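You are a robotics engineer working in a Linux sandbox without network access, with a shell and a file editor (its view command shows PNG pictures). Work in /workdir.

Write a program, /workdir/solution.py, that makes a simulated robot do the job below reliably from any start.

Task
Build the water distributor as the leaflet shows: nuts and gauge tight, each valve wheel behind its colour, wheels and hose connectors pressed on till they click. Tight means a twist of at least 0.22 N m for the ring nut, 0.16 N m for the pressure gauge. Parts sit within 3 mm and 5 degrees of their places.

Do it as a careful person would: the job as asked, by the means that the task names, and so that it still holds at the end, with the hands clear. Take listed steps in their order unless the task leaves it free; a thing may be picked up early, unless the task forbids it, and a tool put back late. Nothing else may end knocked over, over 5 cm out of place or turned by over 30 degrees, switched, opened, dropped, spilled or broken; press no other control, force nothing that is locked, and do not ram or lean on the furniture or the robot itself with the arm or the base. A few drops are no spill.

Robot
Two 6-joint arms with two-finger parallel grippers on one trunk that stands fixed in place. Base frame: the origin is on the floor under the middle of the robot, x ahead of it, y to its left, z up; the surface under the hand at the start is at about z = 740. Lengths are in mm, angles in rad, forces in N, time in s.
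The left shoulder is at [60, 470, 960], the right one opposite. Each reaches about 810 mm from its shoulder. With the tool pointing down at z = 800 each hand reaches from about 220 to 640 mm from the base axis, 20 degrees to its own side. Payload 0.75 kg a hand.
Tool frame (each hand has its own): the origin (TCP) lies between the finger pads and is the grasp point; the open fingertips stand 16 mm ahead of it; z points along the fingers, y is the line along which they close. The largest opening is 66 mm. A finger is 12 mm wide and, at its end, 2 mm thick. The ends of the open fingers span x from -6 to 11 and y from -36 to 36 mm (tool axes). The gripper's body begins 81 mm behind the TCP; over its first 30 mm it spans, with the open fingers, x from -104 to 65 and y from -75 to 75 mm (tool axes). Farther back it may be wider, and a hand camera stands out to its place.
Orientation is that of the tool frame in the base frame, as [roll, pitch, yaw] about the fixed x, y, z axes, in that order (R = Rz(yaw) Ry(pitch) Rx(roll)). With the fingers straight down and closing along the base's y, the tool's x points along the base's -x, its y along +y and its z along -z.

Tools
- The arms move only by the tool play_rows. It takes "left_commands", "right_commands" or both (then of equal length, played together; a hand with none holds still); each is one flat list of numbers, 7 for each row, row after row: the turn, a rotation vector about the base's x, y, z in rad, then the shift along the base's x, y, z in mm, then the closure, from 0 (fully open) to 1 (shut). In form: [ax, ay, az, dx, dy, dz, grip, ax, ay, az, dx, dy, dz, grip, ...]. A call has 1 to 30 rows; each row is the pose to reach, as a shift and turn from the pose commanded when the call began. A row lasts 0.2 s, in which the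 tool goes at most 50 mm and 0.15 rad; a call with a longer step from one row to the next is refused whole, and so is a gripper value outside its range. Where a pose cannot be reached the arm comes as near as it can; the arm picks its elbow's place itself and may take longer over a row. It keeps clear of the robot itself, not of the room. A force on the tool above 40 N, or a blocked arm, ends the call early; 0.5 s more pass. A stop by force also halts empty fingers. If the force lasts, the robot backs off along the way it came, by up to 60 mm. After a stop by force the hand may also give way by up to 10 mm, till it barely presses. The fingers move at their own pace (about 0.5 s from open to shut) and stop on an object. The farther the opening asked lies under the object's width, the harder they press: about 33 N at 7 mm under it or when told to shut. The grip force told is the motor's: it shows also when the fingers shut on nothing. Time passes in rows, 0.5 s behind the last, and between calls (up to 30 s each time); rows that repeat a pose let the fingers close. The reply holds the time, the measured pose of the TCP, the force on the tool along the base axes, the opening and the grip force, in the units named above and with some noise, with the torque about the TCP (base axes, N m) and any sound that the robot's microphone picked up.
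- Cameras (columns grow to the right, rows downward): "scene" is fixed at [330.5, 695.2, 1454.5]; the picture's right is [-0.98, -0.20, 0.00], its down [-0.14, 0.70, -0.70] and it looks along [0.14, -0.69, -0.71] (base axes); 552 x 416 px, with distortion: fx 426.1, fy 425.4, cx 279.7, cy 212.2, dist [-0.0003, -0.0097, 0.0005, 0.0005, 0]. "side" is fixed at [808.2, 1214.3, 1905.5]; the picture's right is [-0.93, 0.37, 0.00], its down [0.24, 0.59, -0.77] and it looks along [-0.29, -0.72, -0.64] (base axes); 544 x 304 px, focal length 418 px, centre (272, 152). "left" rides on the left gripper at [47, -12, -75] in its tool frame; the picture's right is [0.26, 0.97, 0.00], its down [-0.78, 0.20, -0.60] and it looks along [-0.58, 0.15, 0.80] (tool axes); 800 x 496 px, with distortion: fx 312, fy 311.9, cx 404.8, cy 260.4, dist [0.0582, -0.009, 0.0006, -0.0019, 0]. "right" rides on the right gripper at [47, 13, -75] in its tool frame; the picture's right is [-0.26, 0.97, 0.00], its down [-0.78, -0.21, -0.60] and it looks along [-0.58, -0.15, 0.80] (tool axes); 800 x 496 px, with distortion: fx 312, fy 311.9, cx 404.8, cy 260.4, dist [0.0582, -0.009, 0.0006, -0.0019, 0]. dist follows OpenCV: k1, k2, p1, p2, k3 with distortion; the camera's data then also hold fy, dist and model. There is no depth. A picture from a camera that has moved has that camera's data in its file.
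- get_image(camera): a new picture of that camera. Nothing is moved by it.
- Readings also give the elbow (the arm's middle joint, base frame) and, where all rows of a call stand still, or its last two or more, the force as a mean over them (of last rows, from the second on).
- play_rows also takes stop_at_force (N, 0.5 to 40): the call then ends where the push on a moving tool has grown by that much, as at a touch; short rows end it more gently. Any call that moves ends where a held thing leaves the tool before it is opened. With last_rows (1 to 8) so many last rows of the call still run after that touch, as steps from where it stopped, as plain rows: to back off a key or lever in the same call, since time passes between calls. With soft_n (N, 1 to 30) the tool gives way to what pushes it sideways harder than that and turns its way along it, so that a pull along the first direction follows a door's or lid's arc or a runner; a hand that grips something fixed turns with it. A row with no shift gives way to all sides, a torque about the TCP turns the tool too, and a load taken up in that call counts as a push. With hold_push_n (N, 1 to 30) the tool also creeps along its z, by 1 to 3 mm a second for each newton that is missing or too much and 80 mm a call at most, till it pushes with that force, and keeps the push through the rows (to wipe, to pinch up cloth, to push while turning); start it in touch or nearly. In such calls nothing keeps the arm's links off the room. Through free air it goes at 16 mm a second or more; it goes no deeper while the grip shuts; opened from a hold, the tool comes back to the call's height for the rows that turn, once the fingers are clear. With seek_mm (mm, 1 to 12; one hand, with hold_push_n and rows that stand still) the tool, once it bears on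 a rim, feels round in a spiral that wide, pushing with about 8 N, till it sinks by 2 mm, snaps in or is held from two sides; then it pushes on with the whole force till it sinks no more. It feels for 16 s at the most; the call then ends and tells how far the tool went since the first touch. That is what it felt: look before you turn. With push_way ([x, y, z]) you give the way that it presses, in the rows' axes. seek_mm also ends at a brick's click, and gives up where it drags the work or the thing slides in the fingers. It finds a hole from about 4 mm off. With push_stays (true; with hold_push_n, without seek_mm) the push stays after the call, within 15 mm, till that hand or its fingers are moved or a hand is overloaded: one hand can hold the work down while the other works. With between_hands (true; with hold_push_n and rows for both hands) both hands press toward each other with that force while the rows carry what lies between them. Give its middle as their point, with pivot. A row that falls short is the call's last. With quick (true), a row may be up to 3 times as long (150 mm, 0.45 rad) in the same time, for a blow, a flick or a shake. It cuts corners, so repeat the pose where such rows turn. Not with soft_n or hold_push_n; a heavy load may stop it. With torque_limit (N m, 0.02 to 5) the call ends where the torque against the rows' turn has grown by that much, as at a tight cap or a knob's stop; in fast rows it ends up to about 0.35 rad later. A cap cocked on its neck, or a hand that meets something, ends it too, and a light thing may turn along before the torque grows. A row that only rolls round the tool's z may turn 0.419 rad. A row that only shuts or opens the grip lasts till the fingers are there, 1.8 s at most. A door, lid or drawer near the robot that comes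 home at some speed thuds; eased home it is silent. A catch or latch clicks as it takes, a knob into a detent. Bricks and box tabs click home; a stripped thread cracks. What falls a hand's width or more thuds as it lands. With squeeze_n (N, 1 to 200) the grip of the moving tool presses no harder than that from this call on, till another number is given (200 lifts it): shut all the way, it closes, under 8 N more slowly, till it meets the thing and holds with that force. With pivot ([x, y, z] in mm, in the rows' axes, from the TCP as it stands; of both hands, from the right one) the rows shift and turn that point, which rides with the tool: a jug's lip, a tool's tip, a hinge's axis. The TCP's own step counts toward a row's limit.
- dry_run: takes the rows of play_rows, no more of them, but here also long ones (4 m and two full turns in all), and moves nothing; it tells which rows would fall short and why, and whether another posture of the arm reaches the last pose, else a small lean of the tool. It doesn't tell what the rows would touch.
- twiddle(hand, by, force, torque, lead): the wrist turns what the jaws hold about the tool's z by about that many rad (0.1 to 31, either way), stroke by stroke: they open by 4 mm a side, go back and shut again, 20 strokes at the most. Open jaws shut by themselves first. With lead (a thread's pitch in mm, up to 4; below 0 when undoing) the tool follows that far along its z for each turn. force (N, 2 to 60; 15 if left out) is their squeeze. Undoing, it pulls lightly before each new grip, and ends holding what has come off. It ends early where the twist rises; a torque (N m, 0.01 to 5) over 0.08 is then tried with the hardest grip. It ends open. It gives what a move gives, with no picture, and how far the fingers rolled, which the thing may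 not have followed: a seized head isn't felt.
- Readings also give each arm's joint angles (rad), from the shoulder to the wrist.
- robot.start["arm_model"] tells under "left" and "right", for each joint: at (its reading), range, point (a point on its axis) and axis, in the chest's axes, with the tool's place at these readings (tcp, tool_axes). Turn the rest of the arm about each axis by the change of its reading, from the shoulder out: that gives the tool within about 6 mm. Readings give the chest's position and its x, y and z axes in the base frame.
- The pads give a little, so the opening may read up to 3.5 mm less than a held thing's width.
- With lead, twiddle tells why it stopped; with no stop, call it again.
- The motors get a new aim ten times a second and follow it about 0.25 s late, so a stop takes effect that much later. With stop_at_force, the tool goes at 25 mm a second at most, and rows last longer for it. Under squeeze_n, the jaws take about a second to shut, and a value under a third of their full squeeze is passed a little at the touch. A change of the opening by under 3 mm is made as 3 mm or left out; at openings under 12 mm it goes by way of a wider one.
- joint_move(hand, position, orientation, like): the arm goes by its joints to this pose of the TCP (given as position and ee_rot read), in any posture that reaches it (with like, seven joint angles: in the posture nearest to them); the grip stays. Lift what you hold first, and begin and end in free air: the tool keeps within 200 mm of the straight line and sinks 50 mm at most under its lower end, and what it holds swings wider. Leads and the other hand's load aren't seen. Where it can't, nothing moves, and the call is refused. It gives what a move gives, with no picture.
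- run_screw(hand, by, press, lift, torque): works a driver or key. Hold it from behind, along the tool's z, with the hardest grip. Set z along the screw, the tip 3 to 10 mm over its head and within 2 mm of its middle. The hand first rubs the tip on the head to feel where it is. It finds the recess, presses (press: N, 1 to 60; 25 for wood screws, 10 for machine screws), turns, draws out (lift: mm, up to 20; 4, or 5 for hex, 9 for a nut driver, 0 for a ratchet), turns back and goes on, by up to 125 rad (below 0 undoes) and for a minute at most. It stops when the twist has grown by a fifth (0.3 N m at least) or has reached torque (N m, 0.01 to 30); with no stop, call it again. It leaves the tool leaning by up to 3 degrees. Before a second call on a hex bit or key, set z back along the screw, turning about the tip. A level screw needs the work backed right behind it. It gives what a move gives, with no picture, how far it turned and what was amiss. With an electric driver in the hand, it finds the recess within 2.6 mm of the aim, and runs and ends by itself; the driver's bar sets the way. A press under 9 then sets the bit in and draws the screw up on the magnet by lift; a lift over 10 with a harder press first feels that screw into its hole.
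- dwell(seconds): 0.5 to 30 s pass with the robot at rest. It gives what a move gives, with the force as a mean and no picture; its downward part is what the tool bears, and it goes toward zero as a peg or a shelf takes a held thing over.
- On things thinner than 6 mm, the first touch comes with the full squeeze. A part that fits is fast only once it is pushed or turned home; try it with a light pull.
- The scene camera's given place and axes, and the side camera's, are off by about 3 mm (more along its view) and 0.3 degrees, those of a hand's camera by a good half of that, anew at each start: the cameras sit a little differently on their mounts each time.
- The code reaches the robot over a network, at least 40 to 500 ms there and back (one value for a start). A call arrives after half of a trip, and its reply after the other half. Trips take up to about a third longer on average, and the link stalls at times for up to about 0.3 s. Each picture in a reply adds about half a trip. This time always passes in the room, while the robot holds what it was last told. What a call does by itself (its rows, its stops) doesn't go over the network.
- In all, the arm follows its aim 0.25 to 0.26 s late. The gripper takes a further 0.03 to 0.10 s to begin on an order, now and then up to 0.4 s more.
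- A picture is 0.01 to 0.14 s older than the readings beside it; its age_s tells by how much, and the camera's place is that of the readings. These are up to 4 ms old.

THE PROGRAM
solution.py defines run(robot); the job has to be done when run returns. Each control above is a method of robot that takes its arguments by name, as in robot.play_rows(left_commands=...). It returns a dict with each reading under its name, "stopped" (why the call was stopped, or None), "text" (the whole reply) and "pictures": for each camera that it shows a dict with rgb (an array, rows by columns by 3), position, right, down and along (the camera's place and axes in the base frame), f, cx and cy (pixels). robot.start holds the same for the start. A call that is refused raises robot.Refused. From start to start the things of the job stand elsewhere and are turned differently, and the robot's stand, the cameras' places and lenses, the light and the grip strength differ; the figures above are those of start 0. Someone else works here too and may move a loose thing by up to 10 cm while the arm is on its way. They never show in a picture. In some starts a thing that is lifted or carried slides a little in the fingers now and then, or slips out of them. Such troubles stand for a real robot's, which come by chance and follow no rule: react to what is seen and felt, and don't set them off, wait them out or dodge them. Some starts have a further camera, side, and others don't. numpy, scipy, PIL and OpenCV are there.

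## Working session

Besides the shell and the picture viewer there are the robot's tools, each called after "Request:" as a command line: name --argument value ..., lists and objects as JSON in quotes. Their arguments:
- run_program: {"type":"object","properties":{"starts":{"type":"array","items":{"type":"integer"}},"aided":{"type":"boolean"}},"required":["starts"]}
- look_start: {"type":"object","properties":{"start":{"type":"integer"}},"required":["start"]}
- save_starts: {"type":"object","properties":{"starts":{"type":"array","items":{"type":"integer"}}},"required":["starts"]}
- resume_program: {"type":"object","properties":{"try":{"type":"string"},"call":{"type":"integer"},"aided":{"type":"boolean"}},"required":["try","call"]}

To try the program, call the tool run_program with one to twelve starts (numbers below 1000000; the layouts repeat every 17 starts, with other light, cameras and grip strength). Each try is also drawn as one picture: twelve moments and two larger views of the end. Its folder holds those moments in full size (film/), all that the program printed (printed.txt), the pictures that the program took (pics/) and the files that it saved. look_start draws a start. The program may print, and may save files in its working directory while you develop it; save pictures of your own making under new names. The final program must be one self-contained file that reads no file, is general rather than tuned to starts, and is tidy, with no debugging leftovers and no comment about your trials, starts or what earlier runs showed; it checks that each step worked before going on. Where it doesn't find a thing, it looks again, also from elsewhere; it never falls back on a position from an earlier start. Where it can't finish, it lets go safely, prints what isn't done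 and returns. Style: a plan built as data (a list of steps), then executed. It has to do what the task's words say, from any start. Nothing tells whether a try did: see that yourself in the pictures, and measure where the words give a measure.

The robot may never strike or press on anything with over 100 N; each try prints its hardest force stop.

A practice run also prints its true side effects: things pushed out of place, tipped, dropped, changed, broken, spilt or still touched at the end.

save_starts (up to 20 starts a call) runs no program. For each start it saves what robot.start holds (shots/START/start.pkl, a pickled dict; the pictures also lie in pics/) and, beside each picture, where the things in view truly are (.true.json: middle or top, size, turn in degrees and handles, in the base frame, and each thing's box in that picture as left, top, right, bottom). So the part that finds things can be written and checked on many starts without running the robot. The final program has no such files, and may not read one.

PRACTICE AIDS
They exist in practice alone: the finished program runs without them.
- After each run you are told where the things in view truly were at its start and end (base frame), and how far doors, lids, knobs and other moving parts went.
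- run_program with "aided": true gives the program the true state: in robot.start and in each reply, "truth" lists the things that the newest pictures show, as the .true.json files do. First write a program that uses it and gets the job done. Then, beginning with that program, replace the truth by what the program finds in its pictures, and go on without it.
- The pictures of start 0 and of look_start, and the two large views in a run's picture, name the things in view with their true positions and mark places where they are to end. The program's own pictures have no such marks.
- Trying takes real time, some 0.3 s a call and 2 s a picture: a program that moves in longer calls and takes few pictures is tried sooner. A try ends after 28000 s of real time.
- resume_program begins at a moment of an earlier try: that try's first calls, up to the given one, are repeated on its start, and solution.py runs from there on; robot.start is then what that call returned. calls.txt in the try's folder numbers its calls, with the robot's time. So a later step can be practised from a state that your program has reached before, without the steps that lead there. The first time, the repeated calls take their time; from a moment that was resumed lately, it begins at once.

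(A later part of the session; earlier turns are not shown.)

```bash
cd /workdir && cat src/00_head.py src/10_arm.py src/15_shapes.py
```

```text
"""Builds the water distributor with two soft six-joint arms and their hand cameras."""
import functools
import itertools
from dataclasses import dataclass, field

import cv2
import numpy as np
from scipy import ndimage, sparse
from scipy.spatial import ConvexHull
from scipy.spatial.transform import Rotation

X, Y, Z = np.eye(3)
DOWN = np.diag([-1.0, 1.0, -1.0])
TABLE = 740.0
rad = np.radians


class Trouble(Exception):
    """A step did not work out."""


def unit(v):
    v = np.asarray(v, float)
    return v / np.maximum(np.linalg.norm(v, axis=-1, keepdims=True), 1e-12)


def norm(v):
    return float(np.linalg.norm(v))


def dot(a, b):
    return (a * b).sum(-1)


def turn(w):
    """Rotation matrix of a rotation vector."""
    return cv2.Rodrigues(np.asarray(w, float))[0]


def turn_of(R):
    """Rotation vector of a rotation matrix."""
    return Rotation.from_matrix(R).as_rotvec()


def align(a, b):
    """The least rotation that takes direction a to direction b."""
    a, b = unit(a), unit(b)
    axis = np.cross(a, b)
    if norm(axis) < 1e-9:
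        return np.eye(3) if a @ b > 0 else turn(np.pi * unit(np.cross(a, Y if abs(a[1]) < 0.9 else X)))
    return turn(unit(axis) * np.arctan2(norm(axis), a @ b))


def angle(a, b):
    """Angle between two directions, in degrees."""
    return float(np.degrees(np.arccos(np.clip(unit(a) @ unit(b), -1, 1))))


def tool(heading, lean=0.0):
    """Tool axes with the fingers down, leaning by `lean` degrees toward `heading`. Takes arrays too."""
    heading, lean = np.broadcast_arrays(rad(heading), rad(lean))
    ahead = np.stack([np.cos(heading), np.sin(heading), 0 * lean], -1)
    z = np.sin(lean)[..., None] * ahead - np.cos(lean)[..., None] * Z
    y = np.cross(Z, ahead)
    return np.stack([np.cross(y, z), y, z], -1)


# ---------------------------------------------------------------- the arms

JOINTS = [0, 1, 3, 4, 5, 6]
OPENING = 66.0
STIFFNESS = np.array([95.0, 215.0, 270.0, 52.0, 70.0, 25.0])


class Arm:
    """One arm: kinematics, calibration, and moves that allow for the slack that friction gives each joint."""

    def __init__(self, robot, side, state):
        model = robot.start["arm_model"][side]
        points = np.array(model["point"])[JOINTS]
        at = np.array(model["at"])[JOINTS]
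        self.robot, self.side, self.state = robot, side, state
        self.shoulder = points[1] + np.round(robot.start["chest position"])
        self.upper = norm(points[2] - points[1])
        self.fore = norm(points[4] - points[2])
        self.hand = norm(np.array(model["tcp"]) - points[4])
        elbow = points[2] - points[1]
        heading = at[0] * model["axis"][0][2]
        self.crook = np.arctan2(elbow @ [np.cos(heading), np.sin(heading), 0], elbow[2]) - at[1]
        self.signs = np.where([1, 0, 0, 1, 0, 1], np.sign(model["axis"][0][2]), 1.0)
        self.limits = np.array(model["range"])[JOINTS]
        self.offsets = np.zeros(6)
        self.mount = np.zeros(6)
        self.stand = np.zeros(3), np.eye(3)
        self.tint = np.array([190.0, 180.0, 160.0])
        self.trim = np.zeros(6)
        self.aim = self.motors() + self.give(self.motors())[0]
        self.closure = 0.0
        self.hold = None
        self.parked = False
        self.heard = ""

    def chain(self, q):
        """Tool place and axes, and each joint's point and axis, as the robot reckons them from the angles q."""
        q = q * self.signs
        out = np.array([np.cos(q[0]), np.sin(q[0]), 0.0])
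        across = np.array([-out[1], out[0], 0.0])
        elbow = self.shoulder + self.upper * (np.sin(q[1] + self.crook) * out + np.cos(q[1] + self.crook) * Z)
        fore = np.sin(q[1] + q[2]) * out + np.cos(q[1] + q[2]) * Z
        wrist = elbow + self.fore * fore
        hinge = turn(fore * q[3]) @ across
        z = turn(hinge * q[4]) @ fore
        y = turn(z * q[5]) @ hinge
        R = np.stack([np.cross(y, z), y, z], 1)
        points = np.array([self.shoulder, self.shoulder, elbow, wrist, wrist, wrist])
        axes = np.array([Z, across, across, fore, hinge, z]) * self.signs[:, None]
        return wrist + self.hand * z, R, points, axes

    def place(self, q):
        """Where the tool truly is at the motor angles q."""
        (p, R), (shift, tilt) = self.chain(q + self.offsets)[:2], self.stand
        return tilt @ p + shift, tilt @ R

    def wrist(self, p, R):
        """Where the wrist is at true poses, seen from the shoulder."""
        return (p - self.hand * R[..., 2] - self.stand[0]) @ self.stand[1] - self.shoulder

    def angles(self, p, R):
        """Motor angles for true poses; beyond reach, those of the stretched arm."""
        y, z = R[..., 1] @ self.stand[1], R[..., 2] @ self.stand[1]
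        dx, dy, dz = np.moveaxis(self.wrist(p, R), -1, 0)
        heading, r = np.arctan2(dy, dx), np.hypot(dx, dy)
        span = np.clip(np.hypot(r, dz), 50, self.upper + self.fore - 0.01)
        a = np.arctan2(r, dz) - np.arccos((self.upper ** 2 + span ** 2 - self.fore ** 2) / (2 * self.upper * span))
        b = np.arctan2(r - self.upper * np.sin(a), dz - self.upper * np.cos(a))
        across = np.stack([-np.sin(heading), np.cos(heading), 0 * r], -1)
        fore = np.stack([np.sin(b) * np.cos(heading), np.sin(b) * np.sin(heading), np.cos(b)], -1)
        up = np.cross(fore, across)
        twist = np.arctan2(dot(z, across), -dot(z, up))
        hinge = np.cos(twist)[..., None] * across + np.sin(twist)[..., None] * up
        roll = np.arctan2(dot(np.cross(hinge, y), z), dot(hinge, y))
        bend = np.arccos(np.clip(dot(z, fore), -1, 1))
        return np.stack([heading, a - self.crook, b - a + self.crook, twist, bend, roll], -1) * self.signs - self.offsets

    def strain(self, p, R):
        """0 for easy poses, rising to 1 at the edge of the reach, of a joint's range, or of the wrist's dead centre."""
        q, stretch = self.angles(p, R), np.linalg.norm(self.wrist(p, R), axis=-1)
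        room = np.minimum(q - self.limits[:, 0], self.limits[:, 1] - q)[..., [0, 1, 3, 4, 5]].min(-1)
        spare = self.upper + self.fore - stretch
        return np.max([(65 - spare) / 58, (300 - stretch) / 70, (0.4 - room) / 0.27, (0.6 - q[..., 4]) / 0.32,
                       (np.abs(q[..., 3]) - 1.5) / 0.6, 0 * spare], 0)

    def read(self, name):
        return np.array(self.state[f"{self.side}_{name}"], float)

    def motors(self):
        """Motor angles: the joint readings, refined by the steadier reading of the tool's pose."""
        q = self.read("joint angles")[JOINTS]
        p, R, points, axes = self.chain(q)
        told = Rotation.from_euler("xyz", self.read("ee_rot")).as_matrix()
        J = np.vstack([np.cross(axes, p - points).T / 0.1, axes.T / 0.001, np.eye(6) / 0.001])
        e = np.r_[(self.read("position") - p) / 0.1, turn_of(told @ R.T) / 0.001, np.zeros(6)]
        return q + np.linalg.lstsq(J, e, rcond=None)[0]

    def pose(self):
        return self.place(self.motors())

    @property
    def width(self):
        return float(self.read("width"))

    def call(self, name, **arguments):
        reply = getattr(self.robot, name)(**arguments)
        self.state.update(reply)
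        self.heard += "".join(line for line in reply["text"].splitlines() if line.startswith("heard"))
        if "commanded pose is now the measured one" in reply["text"]:
            self.aim = self.motors()
        return reply

    def give(self, q, force=(0, 0, 0), twist=(0, 0, 0)):
        """How far the soft joints yield to the arm's weight and a push of the tool, and how far friction lets them lag."""
        p, _, points, axes = self.chain(q)
        torque = axes @ twist
        for place, load, joints in ((points[2], 5 * Z, 2), (points[3], 4 * Z, 3), (p, 3.5 * Z + force, 6)):
            torque[:joints] += (np.cross(axes, place - points) @ load)[:joints] / 1000
        reach = np.hypot(*(points[3] - self.shoulder)[:2])
        return torque / STIFFNESS + self.trim, rad([0.25, 0.0018 * reach - 0.15, 0.33, 0.08, 0.07, 0.2])

    def play(self, poses, force=(0, 0, 0), twist=(0, 0, 0), closures=None, rest=1, **options):
        """Run through true poses. Each joint's aim allows for its sag, its friction and the wanted push."""
        q, lead = self.motors(), np.zeros(6)
        forces, aims = np.broadcast_to(force, (len(poses), 3)), []
        last = self.aim
        for i, (p, R) in enumerate(poses):
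            goal = self.angles(p, R)
            bend, slack = self.give(goal, forces[i], twist)
            moving = np.abs(goal - q) > rad([0.06, 0.08, 0.12, 0.05, 0.05, 0.3])
            lead = np.where(moving, np.sign(goal - q) * slack, lead)
            q = np.where(moving, goal, q)
            aim = q + bend + lead
            (p0, R0), (p1, R1) = self.chain(last)[:2], self.chain(aim)[:2]
            n = int(max(norm(p1 - p0) / 44, norm(turn_of(R1 @ R0.T)) / 0.135)) + 1
            n += n > 1 and int(np.abs(aim - last).max() / 0.2)
            aims += [(last + (aim - last) * (k + 1) / n, self.closure if closures is None else closures[i]) for k in range(n)]
            last = aim
        while aims:
            batch, aims = aims[:28], aims[28:]
            p0, R0 = self.chain(self.aim)[:2]
            rows = []
            for self.aim, self.closure in batch + batch[-1:] * rest:
                p1, R1 = self.chain(self.aim)[:2]
                rows += [*turn_of(R1 @ R0.T), *(p1 - p0), self.closure]
            reply = self.call("play_rows", **{f"{self.side}_commands": [float(v) for v in rows]}, **options)
            if reply["stopped"]:
                break
        return reply

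    def hang(self):
        """The tool touches nothing, so its aim cannot be farther off than sag and friction allow."""
        q = self.motors()
        bend, slack = self.give(q)
        self.aim = q + bend + np.clip(self.aim - q - bend, -slack, slack)

    def learn(self, miss):
        """Allow from now on for a miss that the tool made hereabouts."""
        p, R = self.pose()
        self.trim = self.trim + self.angles(p - np.clip(miss, -4, 4), R) - self.angles(p, R)

    def line(self, p, R, step=30.0):
        """Poses along the straight way from here to (p, R), easing in at the end."""
        p0, R0 = self.pose()
        w = turn_of(R @ R0.T)
        n = int(max(norm(p - p0) / step, norm(w) / 0.1 * 30 / max(step, 15))) + 1
        shares = [i / n for i in range(1, n)] + [1 - 0.45 / n, 1 - 0.15 / n, 1]
        return [(p0 + s * (p - p0), turn(s * w) @ R0) for s in shares]

    def arc(self, *stops):
        """Poses along the way that turns all joints evenly from here through these motor angles, easing in and out."""
        q, way = self.motors(), []
        for goal in stops:
            n = int(norm((goal - q) * [14, 14, 9, 9, 9, 9])) * 3 + 3
            way += [self.place(q + (goal - q) * (i + 1) / n) for i in range(n)]
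            q = goal
        kept = [self.pose()]
        for i, (p, R) in enumerate(way):
            pace = min(1.0, 0.25 * min(len(kept), 1 + (len(way) - 1 - i) / 4))
            if max(norm(p - kept[-1][0]) / 30, norm(turn_of(R @ kept[-1][1].T)) / 0.095) > pace or i == len(way) - 1:
                kept.append((p, R))
        return kept[1:]

    def follow(self, poses, **options):
        reply = self.play(poses, **options)
        self.hang()
        return reply

    def move(self, p, R, step=30.0, **options):
        self.hang()
        return self.follow(self.line(np.asarray(p, float), R, step), **options)

    def settle(self, p, R, within=0.7, tries=6):
        """Aim again and again, till the fingertips rest over their place."""
        for _ in range(tries):
            p1, R1 = self.pose()
            miss = p1 + 10 * R1[:, 2] - p - 10 * R[:, 2]
            if norm(miss * [1, 1, 0.35]) < within and norm(turn_of(R @ R1.T)) < rad(1.0):
                break
            self.learn(0.45 * miss)
            self.follow([(p, R)])

    def fingers(self, width, **options):
        """Open or shut the fingers without moving the arm."""
        self.closure = float(np.clip(1 - width / OPENING, 0, 1))
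        return self.call("play_rows", **{f"{self.side}_commands": [0, 0, 0, 0, 0, 0, self.closure] * 3}, **options)


# ---------------------------------------------------------------- shapes of things

TOP, BRASS, GREEN, BLACK, WHITE, RED, BLUE, YELLOW, STEEL, WOOD, OTHER, HIDDEN = range(12)
COLOURS = {"red": RED, "blue": BLUE, "yellow": YELLOW, "white": WHITE}


class Lathe:
    """A turned solid. Each row of the profile is a radius, a height and the stuff that leads up to it."""

    def __init__(self, profile, at=(0, 0, 0), axis=Z):
        profile = np.array(profile, float)
        self.r, self.z, self.stuff = profile[:, 0], profile[:, 1], profile[1:, 2].astype(int)
        self.at, self.R = np.array(at, float), align(Z, axis)
        self.middle = self.at + self.R[:, 2] * (self.z.min() + self.z.max()) / 2
        self.size = np.hypot(self.r.max(), np.ptp(self.z) / 2)
        self.flat = np.abs(np.diff(self.z)) < 1e-6
        self.slope = np.diff(self.r) / np.where(self.flat, 1e9, np.diff(self.z))

    def hit(self, origin, rays):
        o, d = (origin - self.at) @ self.R, (rays @ self.R)[:, None, :]
        r0, r1, z0, z1 = self.r[:-1], self.r[1:], self.z[:-1], self.z[1:]
        level = r0 + self.slope * (o[2] - z0)
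        a = d[..., 0] ** 2 + d[..., 1] ** 2 - (self.slope * d[..., 2]) ** 2
        b = o[0] * d[..., 0] + o[1] * d[..., 1] - level * self.slope * d[..., 2]
        with np.errstate(all="ignore"):
            root = np.sqrt(b * b - a * (o[0] ** 2 + o[1] ** 2 - level ** 2))
            far = np.full(a.shape, np.inf)
            for t in ((-b + root) / a, (-b - root) / a):
                z = o[2] + t * d[..., 2]
                far = np.where(((z - z0) * (z - z1) <= 0) & (t > 0) & (t < far), t, far)
            t = (z0 - o[2]) / d[..., 2]
            r = np.hypot(o[0] + t * d[..., 0], o[1] + t * d[..., 1])
            far = np.where(self.flat, np.where(((r - r0) * (r - r1) <= 0) & (t > 0), t, np.inf), far)
        return far.min(1), self.stuff[far.argmin(1)]

    def edges(self, eye, gap):
        """Points and tangents of the rims and of the outline as seen from `eye`."""
        eye = (eye - self.at) @ self.R
        points, tangents = [], []
        for r, z in zip(self.r, self.z):
            a = np.linspace(0, 2 * np.pi, int(2 * np.pi * r / gap), endpoint=False)
            points.append(np.c_[r * np.cos(a), r * np.sin(a), np.full_like(a, z)])
            tangents.append(np.c_[-np.sin(a), np.cos(a), 0 * a])
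        for i in np.flatnonzero(~self.flat):
            share = (self.r[i] + self.slope[i] * (eye[2] - self.z[i])) / max(np.hypot(*eye[:2]), 1e-6)
            n = int(abs(self.z[i + 1] - self.z[i]) / gap)
            if abs(share) < 1 and n:
                for a in np.arctan2(eye[1], eye[0]) + np.array([1, -1]) * np.arccos(share):
                    ends = np.c_[self.r[i:i + 2] * np.cos(a), self.r[i:i + 2] * np.sin(a), self.z[i:i + 2]]
                    points.append(ends[0] + ((np.arange(n) + 0.5) / n)[:, None] * (ends[1] - ends[0]))
                    tangents.append(np.tile(unit(ends[1] - ends[0]), (n, 1)))
        return np.vstack(points) @ self.R.T + self.at, np.vstack(tangents) @ self.R.T

    def distance(self, points):
        """Roughly how far points are from the solid."""
        p = (points - self.at) @ self.R
        r, z = np.hypot(p[:, 0], p[:, 1])[:, None], p[:, 2:]
        beside = r - np.maximum(self.r[:-1], self.r[1:])
        beyond = np.abs(z - (self.z[:-1] + self.z[1:]) / 2) - np.abs(np.diff(self.z)) / 2
        return (np.hypot(np.maximum(beside, 0), np.maximum(beyond, 0)) + np.minimum(np.maximum(beside, beyond), 0)).min(1)


class Block:
    """A box. One with rounded edges lends no edges to a fit."""

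    def __init__(self, x, y, z, stuff, sharp=True):
        self.low, self.high = np.array([x, y, z], float).T
        self.stuff, self.sharp = stuff, sharp
        self.middle, self.size = (self.low + self.high) / 2, norm(self.high - self.low) / 2

    def hit(self, origin, rays):
        rays = np.where(np.abs(rays) < 1e-9, 1e-9, rays)
        a, b = (self.low - origin) / rays, (self.high - origin) / rays
        enter, leave = np.minimum(a, b).max(1), np.maximum(a, b).min(1)
        return np.where((enter <= leave) & (enter > 0), enter, np.inf), np.full(len(rays), self.stuff)

    def edges(self, eye, gap):
        points, tangents = [np.zeros((0, 3))], [np.zeros((0, 3))]
        span = self.high - self.low
        for k, corner in itertools.product(range(3), itertools.product((0, 1), repeat=3)):
            n = int(span[k] / gap / 2)
            if self.sharp and n and corner[k] == 0 and (corner[2] or span[2] > 1):
                shares = (np.arange(n) + 0.5) / n
                points.append(self.low + span * corner + shares[:, None] * span * np.eye(3)[k])
                tangents.append(np.tile(np.eye(3)[k], (n, 1)))
        return np.vstack(points), np.vstack(tangents)

    def distance(self, points):
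        out = np.abs(points - self.middle) - (self.high - self.low) / 2
        return np.linalg.norm(np.maximum(out, 0), axis=1) + np.minimum(out.max(1), 0)


def wheel_shape(stuff):
    return [Lathe([(0, 10, 0), (6.5, 10, stuff), (6.5, 0, stuff), (16, 0, stuff), (16.8, 1.2, stuff), (16.8, 13, stuff), (13.8, 17.4, stuff),
                   (0, 17.4, stuff)])]


SHAPES = {
    "insert": [Lathe([(0, 0, 0), (7, 0, WHITE), (8, 1.3, WHITE), (8, 8.4, WHITE), (8.2, 9.6, BLACK), (8, 14.9, WHITE), (11.8, 14.9, BRASS),
                      (11.8, 17.8, BRASS), (6.9, 17.8, BRASS), (6.9, 32, BRASS), (5.9, 32, BRASS), (5.9, 40.4, BRASS), (4.8, 42, BRASS),
                      (0, 42, BRASS)])],
    "nut": [Lathe([(7.8, 12, 0), (13.5, 12, BLACK), (13.5, 0, BLACK), (17.1, 0, BLACK), (17.85, 1.2, BLACK), (17.85, 13, BLACK),
                   (16.5, 15, BLACK), (7.8, 15, BLACK), (7.8, 12, BLACK)])],
    "gauge": [Lathe([(0, 8, 0), (5.5, 8, BRASS), (5.5, 0, BRASS), (12.9, 0, BRASS), (12.9, 12.2, BRASS), (20.3, 12.2, BLACK), (21.1, 13, BLACK),
                     (21.1, 28.3, BLACK), (18.7, 30.2, BLACK), (0, 30.2, WHITE)])],
    "connector": [Lathe([(0, 20, 0), (8.5, 20, BLACK), (8.5, 0, BLACK), (11, 0, BLACK), (14.6, 0, GREEN), (15.8, 1.5, GREEN), (15.8, 24, GREEN),
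                         (13.6, 26.2, GREEN), (13.9, 39.8, BLACK), (10.8, 45, BLACK), (6.5, 45, BLACK), (6.5, 30, BLACK), (0, 30, BLACK)])],
    "rack": [Block((-90, 90), (-20, 20), (0, 22), WOOD)],
    **{f"{name} wheel": wheel_shape(stuff) for name, stuff in COLOURS.items()},
}

OUTLETS = [-68.0, -2.0, 64.0, 130.0]
SOCKETS = [np.array([u, 34.2, 54.0]) for u in OUTLETS]
NIPPLES = [np.array([u, -20.7, 52.0]) for u in OUTLETS]
STUD = np.array([-134.0, 34.2, 46.0])


def distributor_shape(tags):
    solids = [Block((-172, 176.5), (-61.5, 61.5), (0, 8), STEEL), Block((-158, 160), (16.5, 52), (8, 39.5), GREEN, False),
              Block((-164.3, -97.7), (-44.7, -14.4), (8, 8.2), WHITE),
              Lathe([(11.6, 0, 0), (11.6, 5.7, BRASS), (14.1, 5.7, BRASS), (14.1, 21.2, BRASS), (0, 21.2, BRASS)], (-158, 34.2, 22.5), -X),
              Lathe([(6, -7, 0), (6, -1, BRASS), (5.2, 0, BRASS), (0, 0, BRASS)], STUD)]
    for u, socket, nipple, tag in zip(OUTLETS, SOCKETS, NIPPLES, tags):
        solids += [Lathe([(13, -14.5, 0), (13, -1, BRASS), (12, 0, BRASS), (9.2, 0, BRASS), (9.2, -16, BRASS), (0, -16, BRASS)], socket),
                   Lathe([(13.6, -44, 0), (13.6, -23.5, GREEN), (12, -22, GREEN), (7.5, -22, GREEN), (7.5, -8, BRASS), (7.9, -6, BLACK),
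                          (7.5, -2, BRASS), (6, 0, BRASS), (4.5, 0, BRASS), (0, 0, BLACK)], nipple),
                   Block((u - 9, u + 9), (-15, 18), (8, 26), GREEN, False), Block((u - 22, u + 22), (-58.6, -39.6), (8, 8.2), tag)]
    return solids


@dataclass(eq=False)
class Thing:
    """Something on the table: its solids, and the place and axes of its own frame."""
    kind: str
    p: np.ndarray
    R: np.ndarray
    solids: list = None
    seat: tuple = None
    done: bool = False
    notes: dict = field(default_factory=dict)

    def __post_init__(self):
        self.solids = self.solids or SHAPES[self.kind]

    def at(self, point):
        return self.p + self.R @ point

    @property
    def axis(self):
        return self.R[:, 2]

    @property
    def middle(self):
        return self.at(self.solids[0].middle)

    @property
    def lowest(self):
        """Height of a turned part's lowest point."""
        return self.p[2] + (self.solids[0].z * self.axis[2] - self.solids[0].r * np.hypot(*self.axis[:2])).min()

    def distance(self, points):
        local = (points - self.p) @ self.R
        return np.min([solid.distance(local) for solid in self.solids], 0)


def cast(things, origin, rays):
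    """For each ray: how far it goes, the stuff that it meets, and the index of that thing (-1: the table)."""
    far = np.where(rays[:, 2] < -0.02, (TABLE - origin[2]) / np.minimum(rays[:, 2], -0.02), 1e4)
    stuff, index = np.where(far < 1e4, TOP, OTHER), np.full(len(rays), -1)
    for i, thing in enumerate(things):
        o, d = (origin - thing.p) @ thing.R, rays @ thing.R
        for solid in thing.solids:
            to = solid.middle - o
            near = np.flatnonzero(to @ to - np.maximum(d @ to, 0) ** 2 < solid.size ** 2)
            if len(near):
                t, s = solid.hit(o, d[near])
                nearer = t < far[near]
                near = near[nearer]
                far[near], stuff[near], index[near] = t[nearer], s[nearer], i
    return far, stuff, index


BLADE = np.array([[8, 0, 16], [-3, 0, 16], [8, 1.5, 16], [-3, 1.5, 16], [19, 4, -32], [19, 21, -32],
                  [-30, 8, -68], [-30, 27, -68], [33, 8, -68]], float)
KNUCKLE = np.array([[16.3 + 13 * np.cos(a), y, -53 + 13 * np.sin(a)] for a in rad([-90, -30, 0, 30, 60, 90, 150]) for y in (10, 24)])


def finger_hulls(width):
    """Corners of the convex pieces of both fingers, in the tool's frame."""
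    return [(hull + [0, width / 2, 0]) * [1, side, 1] for hull in (BLADE, KNUCKLE) for side in (1, -1)]


def with_edges(corners, n):
    """The corners of a convex piece and points on all lines between them."""
    i, j = np.triu_indices(len(corners), 1)
    shares = np.linspace(0, 1, n)[:, None, None]
    return (corners[i] * shares + corners[j] * (1 - shares)).reshape(-1, 3)
```

```bash
cd /workdir && cat src/70_build.py src/80_plan.py
```

```text
# ---------------------------------------------------------------- putting parts on

TURNS = 3.0


@dataclass(frozen=True, eq=False)
class Step:
    """A part and its seat. It first meets the seat `lip` mm over home, and goes on if it is within `play` mm."""
    kind: str
    name: str
    seat: np.ndarray
    lip: float
    play: float
    clicks: bool = False
    pitch: float = 0.0
    twist: float = 0.0


class Builder(Mover):
    """Puts parts on the distributor."""

    def ways_at(self, step, height=None, width=None):
        """The ways to have a hand at a seat: strokes for a part that is screwed on."""
        seat, (grip, across) = self.base.at(step.seat), GRIPS[step.kind]
        relief = Relief(self.things(self.seated.get(step)), seat)
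        if step.pitch:
            return strokes(self.arms, seat + grip * Z, across, relief)
        return usable(stances(self.arms, seat + (height or grip) * Z, across if width is None else width, relief))

    def dab(self, arm, point, heading):
        """Lift the held part a little and lower its foot toward a point. Returns how far from it the foot ends."""
        arm.play([arm.hold.upright(point + z * Z, heading) for z in (13, 13, 10, 6, 2, 0)])
        if arm.hold.lost:
            raise Trouble(f"the {arm.hold.part.kind} slipped out")
        return arm.hold.where() - point

    def engage(self, arm, step, heading):
        """Dab the part at its seat till it goes on, each time where the seat is then likeliest to be. Returns where it went on."""
        grid = np.stack(np.meshgrid(*[np.arange(-5, 5.01, 0.25)] * 2, [0.0]), -1)[:, :, 0]
        belief = np.exp(-0.5 * dot(grid, grid) / 1.2 ** 2)
        for _ in range(3):
            lip = self.base.at(step.seat) + step.lip * Z
            for gain in (0.8, 0.5):
                arm.learn(gain * self.dab(arm, lip + 6 * Z, heading))
            for _ in range(7):
                aim = grid.reshape(-1, 3)[ndimage.gaussian_filter(belief, 4).argmax()]
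                miss = self.dab(arm, lip + aim - 5.5 * Z, heading)
                if miss[2] < 2.8:
                    return self.base.at(step.seat) + (aim + miss) * [1, 1, 0]
                arm.learn(miss * [0.25, 0.25, 0])
                belief *= 1 - 0.9 / (1 + np.exp((np.linalg.norm((grid - aim - miss)[..., :2], axis=-1) - step.play) / 0.2))
            arm.follow([arm.hold.upright(lip + z * Z, heading) for z in (5, 14, 22, 25)], rest=2)
            self.refit_base([self.measure(arm)])
        raise Trouble(f"the {step.kind} does not go on")

    def push(self, arm, p, R):
        """Press down toward a pose, harder and harder, till something clicks or gives no more."""
        for force in (4, 9, 13, 17, 20, 23, 26, 29, 32):
            reply = arm.play([(p + max(arm.pose()[0][2] - p[2] - 3, -1) * Z, R)], force=-force * Z)
            if reply["stopped"] or arm.heard or arm.pose()[0][2] < p[2] - 4 or arm.read("ft_force")[2] > 32:
                break

    def press_top(self, step, part):
        """Press a part home with the tips of the shut fingers."""
        top = part.solids[0].z.max()
        ways = self.ways_at(step, top + 7, 0)
        way = ways[ways["cost"].argmin()]
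        arm, view = self.hover(way)
        self.refit_base([view])
        R = tool(way["heading"], way["lean"])
        p = self.base.at(step.seat) + top * Z - R @ [np.clip(2.5 + way["lean"], -3, 8), 0, 16]
        arm.fingers(0)
        self.descend(arm, p + (part.p[2] - self.base.at(step.seat)[2] + 4) * Z, R)
        arm.heard = ""
        self.push(arm, p, R)
        arm.play([arm.pose()])
        self.rise(arm)
        arm.fingers(OPENING)
        return arm

    def inspect(self, arm, step, part):
        """See that a part is on its seat. Returns how far it stands over home."""
        if arm.width < OPENING - 3:
            arm.fingers(OPENING)
        view = self.look(arm)
        self.refit_base([view])
        seat, others = self.base.at(step.seat), self.things(part)
        part.p, part.R = np.r_[seat[:2], np.clip(part.p[2], seat[2], seat[2] + step.lip)], np.eye(3)
        edges = fit(part, [view], others, [0.3, 0.3, 5, 0.01, 0.01, 0.01], reaches=(5, 2.5))
        if edges < 0.5 or Patch([view], part.middle, 30, others).weigh(part)[1] < 0.6:
            raise Trouble(f"the {step.kind} is not on its seat")
        return part.p[2] - seat[2]

    def press(self, step, arm, way, home):
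        """Press a part home: first in the grip that brought it, then from above."""
        part = self.seated[step]
        for _ in range(4):
            if arm and arm.hold:
                self.push(arm, *arm.hold.upright(home, way["heading"]))
                arm.hold.where()
                self.let_go(arm)
                self.rise(arm)
            else:
                arm = self.press_top(step, part)
            part.notes["clicked"] = part.notes.get("clicked") or bool(arm.heard)
            proud = self.inspect(arm, step, part)
            if (part.notes["clicked"] and proud < 3) if step.clicks else proud < 1.2:
                return
        raise Trouble(f"the {step.kind} does not go home")

    def find_thread(self, arm, step, heading, home):
        """Let the held part sink to its thread, with small sweeps where it hangs on a shoulder."""
        start = home + TURNS * step.pitch * Z
        for k in range(10):
            sweep = 3 * min(k, 1) * turn(rad(heading + 70 * (k - 1)) * Z) @ X
            arm.play([arm.hold.upright(start - Z + share * sweep, heading) for share in (1, 0, -1, 0)], force=-1.5 * Z)
            if arm.hold.where()[2] < start[2] + 2.5:
                return
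        raise Trouble(f"the {step.kind} does not come down to its thread")

    def orbit(self, step, pose, degrees):
        """A pose that is turned clockwise round a seat."""
        axis, spin = self.base.at(step.seat), turn(-rad(degrees) * Z)
        return axis + spin @ (pose[0] - axis), spin @ pose[1]

    def stroke(self, arm, step, sweep, pace):
        """Turn the gripped part along its thread. Returns how far it went, and whether the twist ended the stroke."""
        p, R = arm.pose()
        angles = np.r_[pace / 3, np.arange(pace, sweep - pace / 3, pace), sweep]
        poses = [self.orbit(step, (p - step.pitch * a / 360 * Z, R), a) for a in angles]
        reply = arm.play(poses, force=-2 * Z, torque_limit=1.25 * step.twist)
        went = -np.degrees(turn_of(arm.pose()[1] @ R.T)[2])
        if reply["stopped"] and "torque" not in reply["stopped"]:
            raise Trouble(f"the turning was stopped ({reply['stopped']})")
        return went, bool(reply["stopped"])

    def screw(self, step, arm, way, home):
        """Screw a part on stroke by stroke, the last ones slowly, till the twist has risen."""
        part, (grip, width) = self.seated[step], GRIPS[step.kind]
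        ways = self.ways_at(step)
        best = ways[ways["cost"].argmin()]
        turned = part.notes.get("turned", 0.0)

        def start(way):
            return grip_pose(self.base.at(step.seat) + (grip + step.pitch * max(TURNS - turned / 360, 0)) * Z, way["heading"], way["lean"])

        if arm:
            self.find_thread(arm, step, way["heading"], home)
        while turned < 360 * (TURNS + 1.5):
            if not arm:
                way = best
                arm, view = self.hover(way)
                self.refit_base([view])
                arm.fingers(width + GAP)
                self.descend(arm, *start(way))
            if not arm.hold:
                self.pinch(arm, width)
            left = 360 * (TURNS - 0.25) - turned
            went, tight = self.stroke(arm, step, *((min(way["sweep"], left), 6.5) if left > 10 else (min(way["sweep"], 55), 2.2)))
            part.notes["turned"] = turned = turned + went
            self.let_go(arm)
            if tight and turned > 360 * (TURNS - 0.6):
                break
            if way["cost"] > best["cost"] + 0.7:
                self.rise(arm)
                arm = None
            else:
                arm.follow([self.orbit(step, start(way), a) for a in [*np.arange(went - 3, 4, -7), 3, 1, 0]])
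                arm.settle(*start(way), within=1.2)
        else:
            raise Trouble(f"the {step.kind} does not get tight")
        self.rise(arm)
        part.p = self.base.at(step.seat)
        if self.inspect(arm, step, part) > 2.5:
            raise Trouble(f"the {step.kind} stands too high")

    def put_on(self, step):
        arm = way = home = None
        if step.pitch or step.kind == "insert":
            self.bring_near()
        if step not in self.seated:
            arm, way = self.fetch(step.kind, self.ways_at(step))
            home = self.engage(arm, step, way["heading"])
            arm.heard = ""
            self.loose.remove(arm.hold.part)
            self.seated[step] = arm.hold.part
        (self.screw if step.pitch else self.press)(step, arm, way, home)
        self.seated[step].done = True

    def clear_hands(self):
        """Leave what is on its seat, set down what is not, and lift the fingers clear."""
        for arm in self.arms:
            if arm.hold and arm.hold.lost:
                arm.hold = None
            if not arm.parked and (not arm.hold or arm.hold.part not in self.loose):
                self.let_go(arm)
            if not arm.parked and arm.pose()[0][2] < TABLE + 110:
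                self.rise(arm)
            if arm.hold:
                self.carry(arm, self.rest_places(arm.hold.part.kind, Relief(self.things(arm.hold.part))))

    def recover(self):
        """Free the hands and look at everything anew."""
        self.clear_hands()
        self.take_stock(self.survey())

    def achieve(self, step, refusal, tries=6):
        """Do a step; after a mishap, look again and go on from what is seen."""
        for attempt in range(tries):
            try:
                if attempt:
                    self.recover()
                return self.put_on(step)
            except (Trouble, refusal) as trouble:
                print(f"{step.name}: {trouble}")
        raise Trouble(f"{step.name} failed {tries} times")
# ---------------------------------------------------------------- the plan


def plan(tags):
    """The leaflet's steps, in its order."""
    return [
        *(Step("insert", f"insert {k + 1}", socket - 15 * Z, lip=15, play=0.9) for k, socket in enumerate(SOCKETS)),
        *(Step("nut", f"ring nut {k + 1}", socket - 10 * Z, lip=25.5, play=2.5, pitch=2.0, twist=0.22) for k, socket in enumerate(SOCKETS)),
        Step("gauge", "pressure gauge", STUD - 8 * Z, lip=8, play=1.0, pitch=1.5, twist=0.16),
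        *(Step(f"{tag} wheel", f"{tag} wheel", socket + 16.5 * Z, lip=10.5, play=1.6, clicks=True) for tag, socket in zip(tags, SOCKETS)),
        *(Step("connector", f"hose connector {k + 1}", nipple - 21.5 * Z, lip=21.5, play=1.8, clicks=True) for k, nipple in enumerate(NIPPLES)),
    ]


def run(robot):
    builder, steps = Builder(robot), plan(COLOURS)
    try:
        builder.set_up()
        steps = plan(builder.base.notes["tags"])
        for step in steps:
            builder.achieve(step, robot.Refused)
    except (Trouble, robot.Refused) as trouble:
        print(f"Stopped: {trouble}")
    try:
        builder.clear_hands()
        for arm in builder.arms:
            builder.park(arm)
    except (Trouble, robot.Refused) as trouble:
        print(f"The hands are not clear: {trouble}")
    left = [step.name for step in steps if not (step in builder.seated and builder.seated[step].done)]
    print(f"Not done: {', '.join(left)}." if left else "The distributor is built.")
```

```bash
cd /workdir && cat src/20_view.py src/30_fit.py src/40_room.py
```

```text
# ---------------------------------------------------------------- pictures and calibration


LOOKS = {TOP: [0.0, 0.0, 1.0, 0.012, 0.012, 0.26], BRASS: [0.145, 0.2, 0.6, 0.05, 0.045, 0.33], GREEN: [-0.15, 0.125, 0.3, 0.06, 0.045, 0.18],
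         BLACK: [0.0, -0.035, 0.14, 0.02, 0.025, 0.14], WHITE: [-0.016, -0.03, 1.4, 0.012, 0.013, 0.2], RED: [0.53, 0.01, 0.85, 0.09, 0.025, 0.22],
         BLUE: [-0.1, -0.31, 0.9, 0.025, 0.07, 0.27], YELLOW: [0.05, 0.3, 1.15, 0.03, 0.025, 0.17], STEEL: [-0.02, -0.042, 0.7, 0.013, 0.014, 0.25],
         WOOD: [0.065, 0.095, 1.0, 0.02, 0.025, 0.25], OTHER: [0.12, 0.02, 0.5, 0.06, 0.03, 0.3]}


def stuff_of(colours):
    """The likeliest stuff for colours that are given as shares of the table's. LOOKS: redness, yellowness, lightness, their spreads."""
    r, g, b = np.moveaxis(colours.astype(np.float32), -1, 0)
    light, total = np.maximum(np.maximum(r, g), b), r + g + b + 0.25
    traits = (r - g) / total, (g - b) / total + 0.025 * (light - 1), light
    odds = [np.prod(look[3:]) * (1 + sum(((t - m) / s) ** 2 for t, m, s in zip(traits, look, look[3:])) / 5) ** 4 for look in LOOKS.values()]
    return np.array(list(LOOKS), np.uint8)[np.argmin(odds, 0)]


class View:
    """A hand camera's picture, with the camera's true place."""

    def __init__(self, arm, picture):
        self.arm, self.rgb, self.width = arm, picture["rgb"], arm.width
        self.K = np.array([[picture["f"], 0, picture["cx"]], [0, picture.get("fy", picture["f"]), picture["cy"]], [0, 0, 1.0]])
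        self.dist = np.array(picture.get("dist", np.zeros(5)), float)
        self.q = arm.motors()
        p, R = arm.chain(self.q)[:2]
        axes = Rotation.from_matrix(np.array([picture[k] for k in ("right", "down", "along")]).T).as_matrix()
        self.seat = R.T @ (picture["position"] - p), R.T @ axes
        self.locate()
        self.free = self.clear(4)

    def locate(self):
        arm = self.arm
        self.p, self.tool = arm.place(self.q)
        self.C = self.p + self.tool @ (self.seat[0] + arm.mount[3:])
        self.R = self.tool @ turn(arm.mount[:3]) @ self.seat[1]

    def stuff(self):
        """What each pixel shows, at half size."""
        return stuff_of(cv2.GaussianBlur(self.rgb, (0, 0), 0.9)[::2, ::2] / self.arm.tint)

    def stuff_at(self, points):
        """What the picture shows at these points; HIDDEN where it does not show them."""
        u, v = np.moveaxis(np.round(self.project(points)).astype(int), -1, 0)
        height, width = self.free.shape
        inside = (u > 3) & (v > 3) & (u < width - 4) & (v < height - 4)
        u, v = u * inside, v * inside
        return np.where(inside & self.free[v, u], self.stuff[v // 2, u // 2], HIDDEN)

    def project(self, points):
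        """Pixels of points; those behind the camera or far outside its field land off the picture."""
        c = (points - self.C) @ self.R
        depth = np.maximum(c[..., 2], 1e-3)
        x, y = np.clip(c[..., 0] / depth, -9, 9), np.clip(c[..., 1] / depth, -9, 9)
        k1, k2, p1, p2 = self.dist[:4]
        r = np.minimum(x * x + y * y, 3.0)
        gain = 1 + k1 * r + k2 * r * r
        u = x * gain + 2 * p1 * x * y + p2 * (r + 2 * x * x)
        v = y * gain + p1 * (r + 2 * y * y) + 2 * p2 * x * y
        pixels = np.stack([u * self.K[0, 0] + self.K[0, 2], v * self.K[1, 1] + self.K[1, 2]], -1)
        return np.where(c[..., 2:] > 5, pixels, -1e4)

    def flat(self, pixels):
        """Pixels as undistorted coordinates at unit depth."""
        return cv2.undistortPoints(np.asarray(pixels, float).reshape(-1, 1, 2), self.K, self.dist)[:, 0]

    def rays(self, pixels):
        flat = self.flat(pixels)
        return unit(np.c_[flat, np.ones(len(flat))] @ self.R.T)

    def shows(self, points):
        return self.stuff_at(points) != HIDDEN

    def clear(self, margin):
        """Mask of the pixels that are that many pixels clear of the hand's own fingers."""
        mask = np.ones(self.rgb.shape[:2], np.uint8)
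        for hull in finger_hulls(self.width):
            pixels = self.project(self.p + with_edges(hull, 5) @ self.tool.T)
            cv2.fillConvexPoly(mask, cv2.convexHull(pixels[pixels[:, 0] > -9000].astype(np.int32)), 0)
        return cv2.erode(mask, cv2.getStructuringElement(cv2.MORPH_ELLIPSE, (2 * margin + 1,) * 2)) > 0


def skew(v):
    return np.cross(v[..., None, :], -np.eye(3))


def feature_pairs(views):
    """Features of each view, and the matches between views that fit one rigid scene."""
    sift = cv2.SIFT_create(1500, contrastThreshold=0.015)
    spots, marks = [], []
    for view in views:
        grey = (255 * (cv2.cvtColor(view.rgb, cv2.COLOR_RGB2GRAY) / 255) ** 0.7).astype(np.uint8)
        keys, d = sift.detectAndCompute(grey, view.clear(6).astype(np.uint8))
        spots.append(view.flat(np.array([k.pt for k in keys]) - 0.25) if keys else np.zeros((0, 2)))
        marks.append(np.sqrt(d / d.sum(1, keepdims=True)) if keys else np.zeros((0, 128), np.float32))
    pairs = {}
    for i, j in itertools.combinations(range(len(views)), 2):
        if views[i].R[:, 2] @ views[j].R[:, 2] < 0.5 or min(len(spots[i]), len(spots[j])) < 20:
            continue
        like = marks[i] @ marks[j].T
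        rows, best = np.arange(len(like)), like.argmax(1)
        first, mutual = like[rows, best], like.argmax(0)[best] == rows
        like[rows, best] = 0
        a = np.flatnonzero(mutual & (1 - first < 0.64 * (1 - like.max(1))))
        if len(a) >= 12:
            pairs[i, j] = a, best[a]
    return spots, pairs


def feature_tracks(views, spots, pairs, within, check):
    """Observations (view, point, place in the view) and first guesses of points seen at least thrice."""
    first = np.cumsum([0] + [len(s) for s in spots])
    owner = np.repeat(np.arange(len(views)), np.diff(first))
    rays = np.vstack([unit(np.c_[s, np.ones(len(s))] @ v.R.T) for s, v in zip(spots, views)])
    links = [np.zeros((0, 2), int)]
    for (i, j), (a, b) in pairs.items():
        normal = unit(np.cross(views[j].C - views[i].C, rays[first[i] + a]))
        good = np.abs((normal * rays[first[j] + b]).sum(1)) < within
        a, b = a[good], b[good]
        if check and len(a) >= 15:
            good = cv2.findEssentialMat(spots[i][a], spots[j][b], np.eye(3), cv2.RANSAC, 0.999, 0.003)[1]
            if good is None:
                continue
            a, b = a[good[:, 0] > 0], b[good[:, 0] > 0]
        if len(a) >= (15 if check else 8):
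            links.append(np.c_[first[i] + a, first[j] + b])
    links = np.vstack(links)
    graph = sparse.coo_matrix((np.ones(len(links)), links.T), (first[-1],) * 2)
    count, point = sparse.csgraph.connected_components(graph, directed=False)
    centres = np.array([v.C for v in views])[owner]
    across = np.eye(3) - rays[:, :, None] * rays[:, None, :]
    A, b = np.zeros((count, 3, 3)), np.zeros((count, 3))
    np.add.at(A, point, across)
    np.add.at(b, point, np.einsum("nij,nj->ni", across, centres))
    places = np.linalg.solve(A + 1e-9 * np.eye(3), b[..., None])[..., 0]
    size = np.bincount(point)
    distinct = np.bincount(np.unique(point * len(views) + owner) // len(views))
    behind = np.bincount(point, ((places[point] - centres) * rays).sum(1) < 60)
    good = (size >= 3) & (distinct == size) & (behind == 0) & (np.linalg.eigvalsh(A)[:, 0] > 0.01)
    keep = good[point]
    return owner[keep], (np.cumsum(good) - 1)[point[keep]], np.vstack(spots)[keep], places[good]


def adjust(arms, views, tracks, scales):
    """Bundle adjustment of the joints' offsets and the cameras' seats. Returns the share of features that fit, and the good points."""
    seen, point, flat, places = tracks
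    spread = np.r_[rad([2, 1, 1, 3, 3, 3]), rad([0.25] * 3), [2.5] * 3]
    stiffness = np.r_[np.tile(spread, len(arms)), np.tile(np.r_[rad([0.05] * 3), [0.25] * 3], len(views))] ** -2.0
    fixed, count = 12 * len(arms), len(seen)
    wobble = np.zeros((len(views), 6))
    for scale in scales:
        chain = np.zeros((len(views), 6, len(stiffness)))
        for i, view in enumerate(views):
            k, (points, axes) = 12 * arms.index(view.arm), view.arm.chain(view.q + view.arm.offsets)[2:]
            chain[i, :3, k:k + 6], chain[i, 3:, k:k + 6] = axes.T, np.cross(axes, view.C - points).T
            chain[i, :3, k + 6:k + 9] = chain[i, 3:, k + 9:k + 12] = view.tool
            chain[i, :, fixed + 6 * i:fixed + 6 * i + 6] = np.eye(6)
        chain = chain.reshape(6 * len(views), -1)
        R = np.array([turn(w[:3]) @ v.R for v, w in zip(views, wobble)])[seen]
        d = places[point] - (np.array([v.C for v in views]) + wobble[:, 3:])[seen]
        c = np.einsum("nji,nj->ni", R, d)
        depth, f = np.maximum(c[:, 2:], 20), views[0].K[0, 0]
        miss = (c[:, :2] / depth - flat) * f
        error = np.linalg.norm(miss, axis=1)
        weight = (c[:, 2] > 20) / np.hypot(1, error / scale) / max(scale, 0.5)
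        J = np.concatenate([np.broadcast_to(np.eye(2), (count, 2, 2)), -(c[:, :2] / depth)[..., None]], 2)
        J = J * (f * weight[:, None] / depth)[..., None] @ R.transpose(0, 2, 1)
        rows = np.arange(count + 1)
        A = sparse.bsr_matrix((np.concatenate([J @ skew(d), -J], 2), seen, rows), (2 * count, 6 * len(views))).tocsr()
        B = sparse.bsr_matrix((J, point, rows), (2 * count, 3 * len(places))).tocsr()
        own = np.tile(1e-4 * np.eye(3), (len(places), 1, 1))
        np.add.at(own, point, J.transpose(0, 2, 1) @ J)
        own = sparse.bsr_matrix((np.linalg.inv(own), np.arange(len(places)), np.arange(len(places) + 1))).tocsr()
        r, W = (miss * weight[:, None]).ravel(), A.T @ B
        now = np.r_[np.concatenate([np.r_[arm.offsets, arm.mount] for arm in arms]), wobble.ravel()]
        H = chain.T @ (A.T @ A - W @ own @ W.T).toarray() @ chain + np.diag(stiffness)
        step = -np.linalg.solve(H, chain.T @ (A.T @ r - W @ (own @ (B.T @ r))) + stiffness * now)
        places = places - (own @ (B.T @ r + W.T @ (chain @ step))).reshape(-1, 3)
        for k, arm in enumerate(arms):
            arm.offsets, arm.mount = (now + step)[12 * k:12 * k + 12].reshape(2, 6)
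        wobble = (now + step)[fixed:].reshape(-1, 6)
        for view in views:
            view.locate()
    return float(np.mean(error < 1.5)), places[np.bincount(point, error < 1.0) >= 3]


def calibrate(arms, views):
    """Find how far the true joints and cameras lie from their readings. Returns the points seen, or None if it failed."""
    spots, pairs = feature_pairs(views)
    for within, check, scales in ((0.2, True, [30] * 3 + [12] * 3 + [5] * 3 + [2] * 3), (0.02, True, [3, 3, 1, 1, 1]),
                                  (0.005, False, [1, 1, 0.6, 0.6, 0.6, 0.6])):
        tracks = feature_tracks(views, spots, pairs, within, check)
        if len(tracks[3]) < 60:
            return None
        share, points = adjust(arms, views, tracks, scales)
    return points if share > 0.6 else None


def table_tint(views):
    """The table's colour in these pictures of one camera."""
    points = np.stack(np.broadcast_arrays(*np.mgrid[330:640:8, -400:400:8], TABLE), -1).reshape(-1, 3)
    colours = []
    for view in views:
        u, v = np.round(view.project(points)).astype(int).T
        inside = (u > 0) & (v > 0) & (u < view.rgb.shape[1]) & (v < view.rgb.shape[0])
        colours.append(view.rgb[v[inside], u[inside]][view.free[v[inside], u[inside]]])
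    colours = np.vstack(colours).astype(float)
    colours = colours[colours.sum(1) > np.percentile(colours.sum(1), 25)]
    return np.median(colours / colours[:, 1:2], 0) * np.median(colours[:, 1])


# ---------------------------------------------------------------- fitting shapes to pictures


def sample(picture, pixels):
    """Smoothed colours of a picture at fractional pixels of shape (n, m, 2)."""
    pixels = np.clip(pixels, 0, np.array(picture.shape[1::-1]) - 1)
    low, high = np.maximum(pixels.min((0, 1)).astype(int) - 3, 0), pixels.max((0, 1)).astype(int) + 5
    patch = cv2.GaussianBlur(picture[low[1]:high[1], low[0]:high[0]].astype(np.float32), (0, 0), 0.7)
    return cv2.remap(patch, (pixels - low).astype(np.float32), None, cv2.INTER_LINEAR, borderMode=cv2.BORDER_REPLICATE)


def edge_profiles(view, thing, others, steps):
    """Visible edge points of a thing, the directions across them, and how strong an edge the picture shows along these."""
    eye = (view.C - thing.p) @ thing.R
    gap = max(1.5, norm(thing.middle - view.C) / 90)
    points, tangents = (np.vstack(part) @ thing.R.T for part in zip(*(solid.edges(eye, gap) for solid in thing.solids)))
    points += thing.p
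    keep = view.shows(points)
    points, across = points[keep], unit(np.cross(tangents[keep], points[keep] - view.C))
    depth = np.linalg.norm(points - view.C, axis=1)
    far, stuff, _ = cast([thing] + others, view.C, unit(np.r_[points - 0.12 * across, points + 0.12 * across] - view.C))
    far, stuff = far.reshape(2, -1), stuff.reshape(2, -1)
    keep = (far.min(0) > depth - 3.5) & (stuff[0] != stuff[1])
    if keep.sum() < 5:
        return None
    points, across, pixel = points[keep], across[keep], depth[keep] / view.K[0, 0]
    colours = sample(view.rgb, view.project(points[:, None] + across[:, None] * steps[:, None]))
    strength = np.linalg.norm(np.gradient(colours, steps, axis=1), axis=2) * pixel[:, None]
    strength = np.minimum(strength, 60) ** 3
    return points, across, pixel, strength / (strength.max(1, keepdims=True) + 8 ** 3)


def fit(thing, views, others, spread, frame=np.eye(3), reaches=(6, 2.5)):
    """Move a thing till its edges lie on those in the pictures. `spread`: how far it may shift and turn along the frame's axes."""
    stiffness = np.diag(np.r_[spread[:3], rad(spread[3:])] ** -2.0)
    moved = np.zeros(6)
    for reach in reaches:
        steps = np.linspace(-reach, reach, 41)
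        found = [f for f in (edge_profiles(view, thing, others, steps) for view in views) if f]
        if not found:
            return 0.0
        points, across, pixel, strength = (np.concatenate(part) for part in zip(*found))
        middle = thing.middle
        J, x = np.c_[across @ frame, np.cross(points - middle, across) @ frame], np.zeros(6)
        for width in np.geomspace(reach / 2, 0.5, 14):
            near = strength * np.exp(-0.5 * ((steps - (J @ x)[:, None]) / np.maximum(width, pixel)[:, None]) ** 2)
            weight = near.max(1) / np.maximum(pixel, 0.4) ** 2 / 4
            x = np.linalg.solve(J.T * weight @ J + stiffness, J.T * weight @ (near @ steps / (near.sum(1) + 1e-9)) - stiffness @ moved)
        moved += x
        spin = turn(frame @ x[3:])
        thing.p, thing.R = middle + spin @ (thing.p - middle) + frame @ x[:3], spin @ thing.R
    return float(np.mean(near.max(1) > 0.3))
# ---------------------------------------------------------------- room to move

CELL = 2.0
CORNER = np.array([130.0, -720.0])
CELLS = (390, 720)
RINGS = (0, 1, 2, 3, 5, 8)


def skin(corners, gap):
    """Points about `gap` apart on the surface of the convex hull of some corners."""
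    points = []
    for a, b, c in corners[ConvexHull(corners).simplices]:
        n = int(max(norm(b - a), norm(c - a), norm(c - b)) / gap * 2) + 1
        points += [a + (i * (b - a) + j * (c - a)) / n for i in range(n + 1) for j in range(n + 1 - i)]
    points = np.vstack([corners, points])
    return points[np.union1d(np.unique(np.floor(points / gap), axis=0, return_index=True)[1], np.arange(len(corners)))]


def box(x, y, z):
    return np.array(list(itertools.product(x, y, z)), float)


FINGER = np.vstack([skin(BLADE, 8), skin(KNUCKLE, 10), skin(box((-3, 8), (0, 2.5), (4, 16)), 4)])
BODY = np.vstack([skin(box((-40, 20), (-77, 77), (-115, -72)), 14), skin(box((35, 65), (-34, 34), (-105, -78)), 10),
                  skin(box((-120, -60), (-27, 27), (-148, -88)), 16), skin(box((-45, 45), (-45, 45), (-235, -115)), 32)])


@functools.cache
def hand_points(*widths):
    """Points on the hand, in the tool's frame, with the fingers at these openings."""
    return np.vstack([BODY] + [(FINGER + [0, width / 2, 0]) * [1, side, 1] for width in widths for side in (1, -1)])


def cell_of(points):
    return tuple(np.clip(np.round((points[..., k] - CORNER[k]) / CELL).astype(int), 0, CELLS[k] - 1) for k in (0, 1))


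def cell_places(rows, columns, z):
    return np.stack(np.broadcast_arrays(CORNER[0] + CELL * rows, CORNER[1] + CELL * columns, z), -1)


def footprint(thing):
    """The cells that a thing covers, and its height there."""
    key = thing.p.tobytes() + thing.R.tobytes()
    if thing.notes.get("footprint", [None])[0] != key:
        middles, sizes = np.array([thing.at(s.middle) for s in thing.solids]), np.array([[s.size] for s in thing.solids])
        low, high = cell_of((middles - sizes).min(0)), cell_of((middles + sizes).max(0))
        rows, columns = np.mgrid[low[0]:high[0] + 1, low[1]:high[1] + 1].reshape(2, -1)
        sky = thing.middle + [0.01, 0.01, 3e4]
        rays = unit(cell_places(rows, columns, TABLE) - sky)
        far, _, index = cast([thing], sky, rays)
        met = index == 0
        thing.notes["footprint"] = key, (rows[met], columns[met]), sky[2] + far[met] * rays[met, 2]
    return thing.notes["footprint"][1:]


class Relief:
    """Height map of some things, which tells how much room points have. What stands right at the place `bare` is left out."""

    def __init__(self, things, bare=None):
        height = np.zeros(CELLS, np.float32)
        for thing in things:
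            cells, tops = footprint(thing)
            height[cells] = np.maximum(height[cells], tops)
        if bare is not None:
            cv2.circle(height, [int(i) for i in cell_of(bare)[::-1]], 8, 0, -1)
        self.rings = np.stack([cv2.dilate(height, cv2.getStructuringElement(cv2.MORPH_ELLIPSE, (2 * r + 1,) * 2)) for r in RINGS], -1)

    def open(self):
        return CELL * cv2.distanceTransform(np.uint8(self.rings[..., 0] == 0), cv2.DIST_L2, 5)

    def open_at(self, points):
        """How far places on the table are from the nearest thing."""
        return self.open[cell_of(points)]

    def room(self, points):
        """Distance of points from the things, up to 16 mm."""
        above = np.maximum(points[..., 2:].astype(np.float32) - self.rings[cell_of(points)], 0)
        return np.minimum(np.hypot(above, CELL * np.float32([0, 0.7, 1.5, 2.5, 4, 6.5])).min(-1), 16)

    def clearance(self, p, R, points):
        """For each pose: the least room of these points of the tool. The fingertips may come close to the table."""
        floor, margin = TABLE - 20 * (points[:, 2] > -15), 3 * (points[:, 2] < -70)
        least = [np.zeros(0)]
        for i in range(0, len(p), 100):
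            places = p[i:i + 100, None] + points @ R[i:i + 100].transpose(0, 2, 1)
            places[..., 2] -= margin
            least.append(np.minimum(self.room(places), places[..., 2] - floor).min(1))
        return np.concatenate(least)
```

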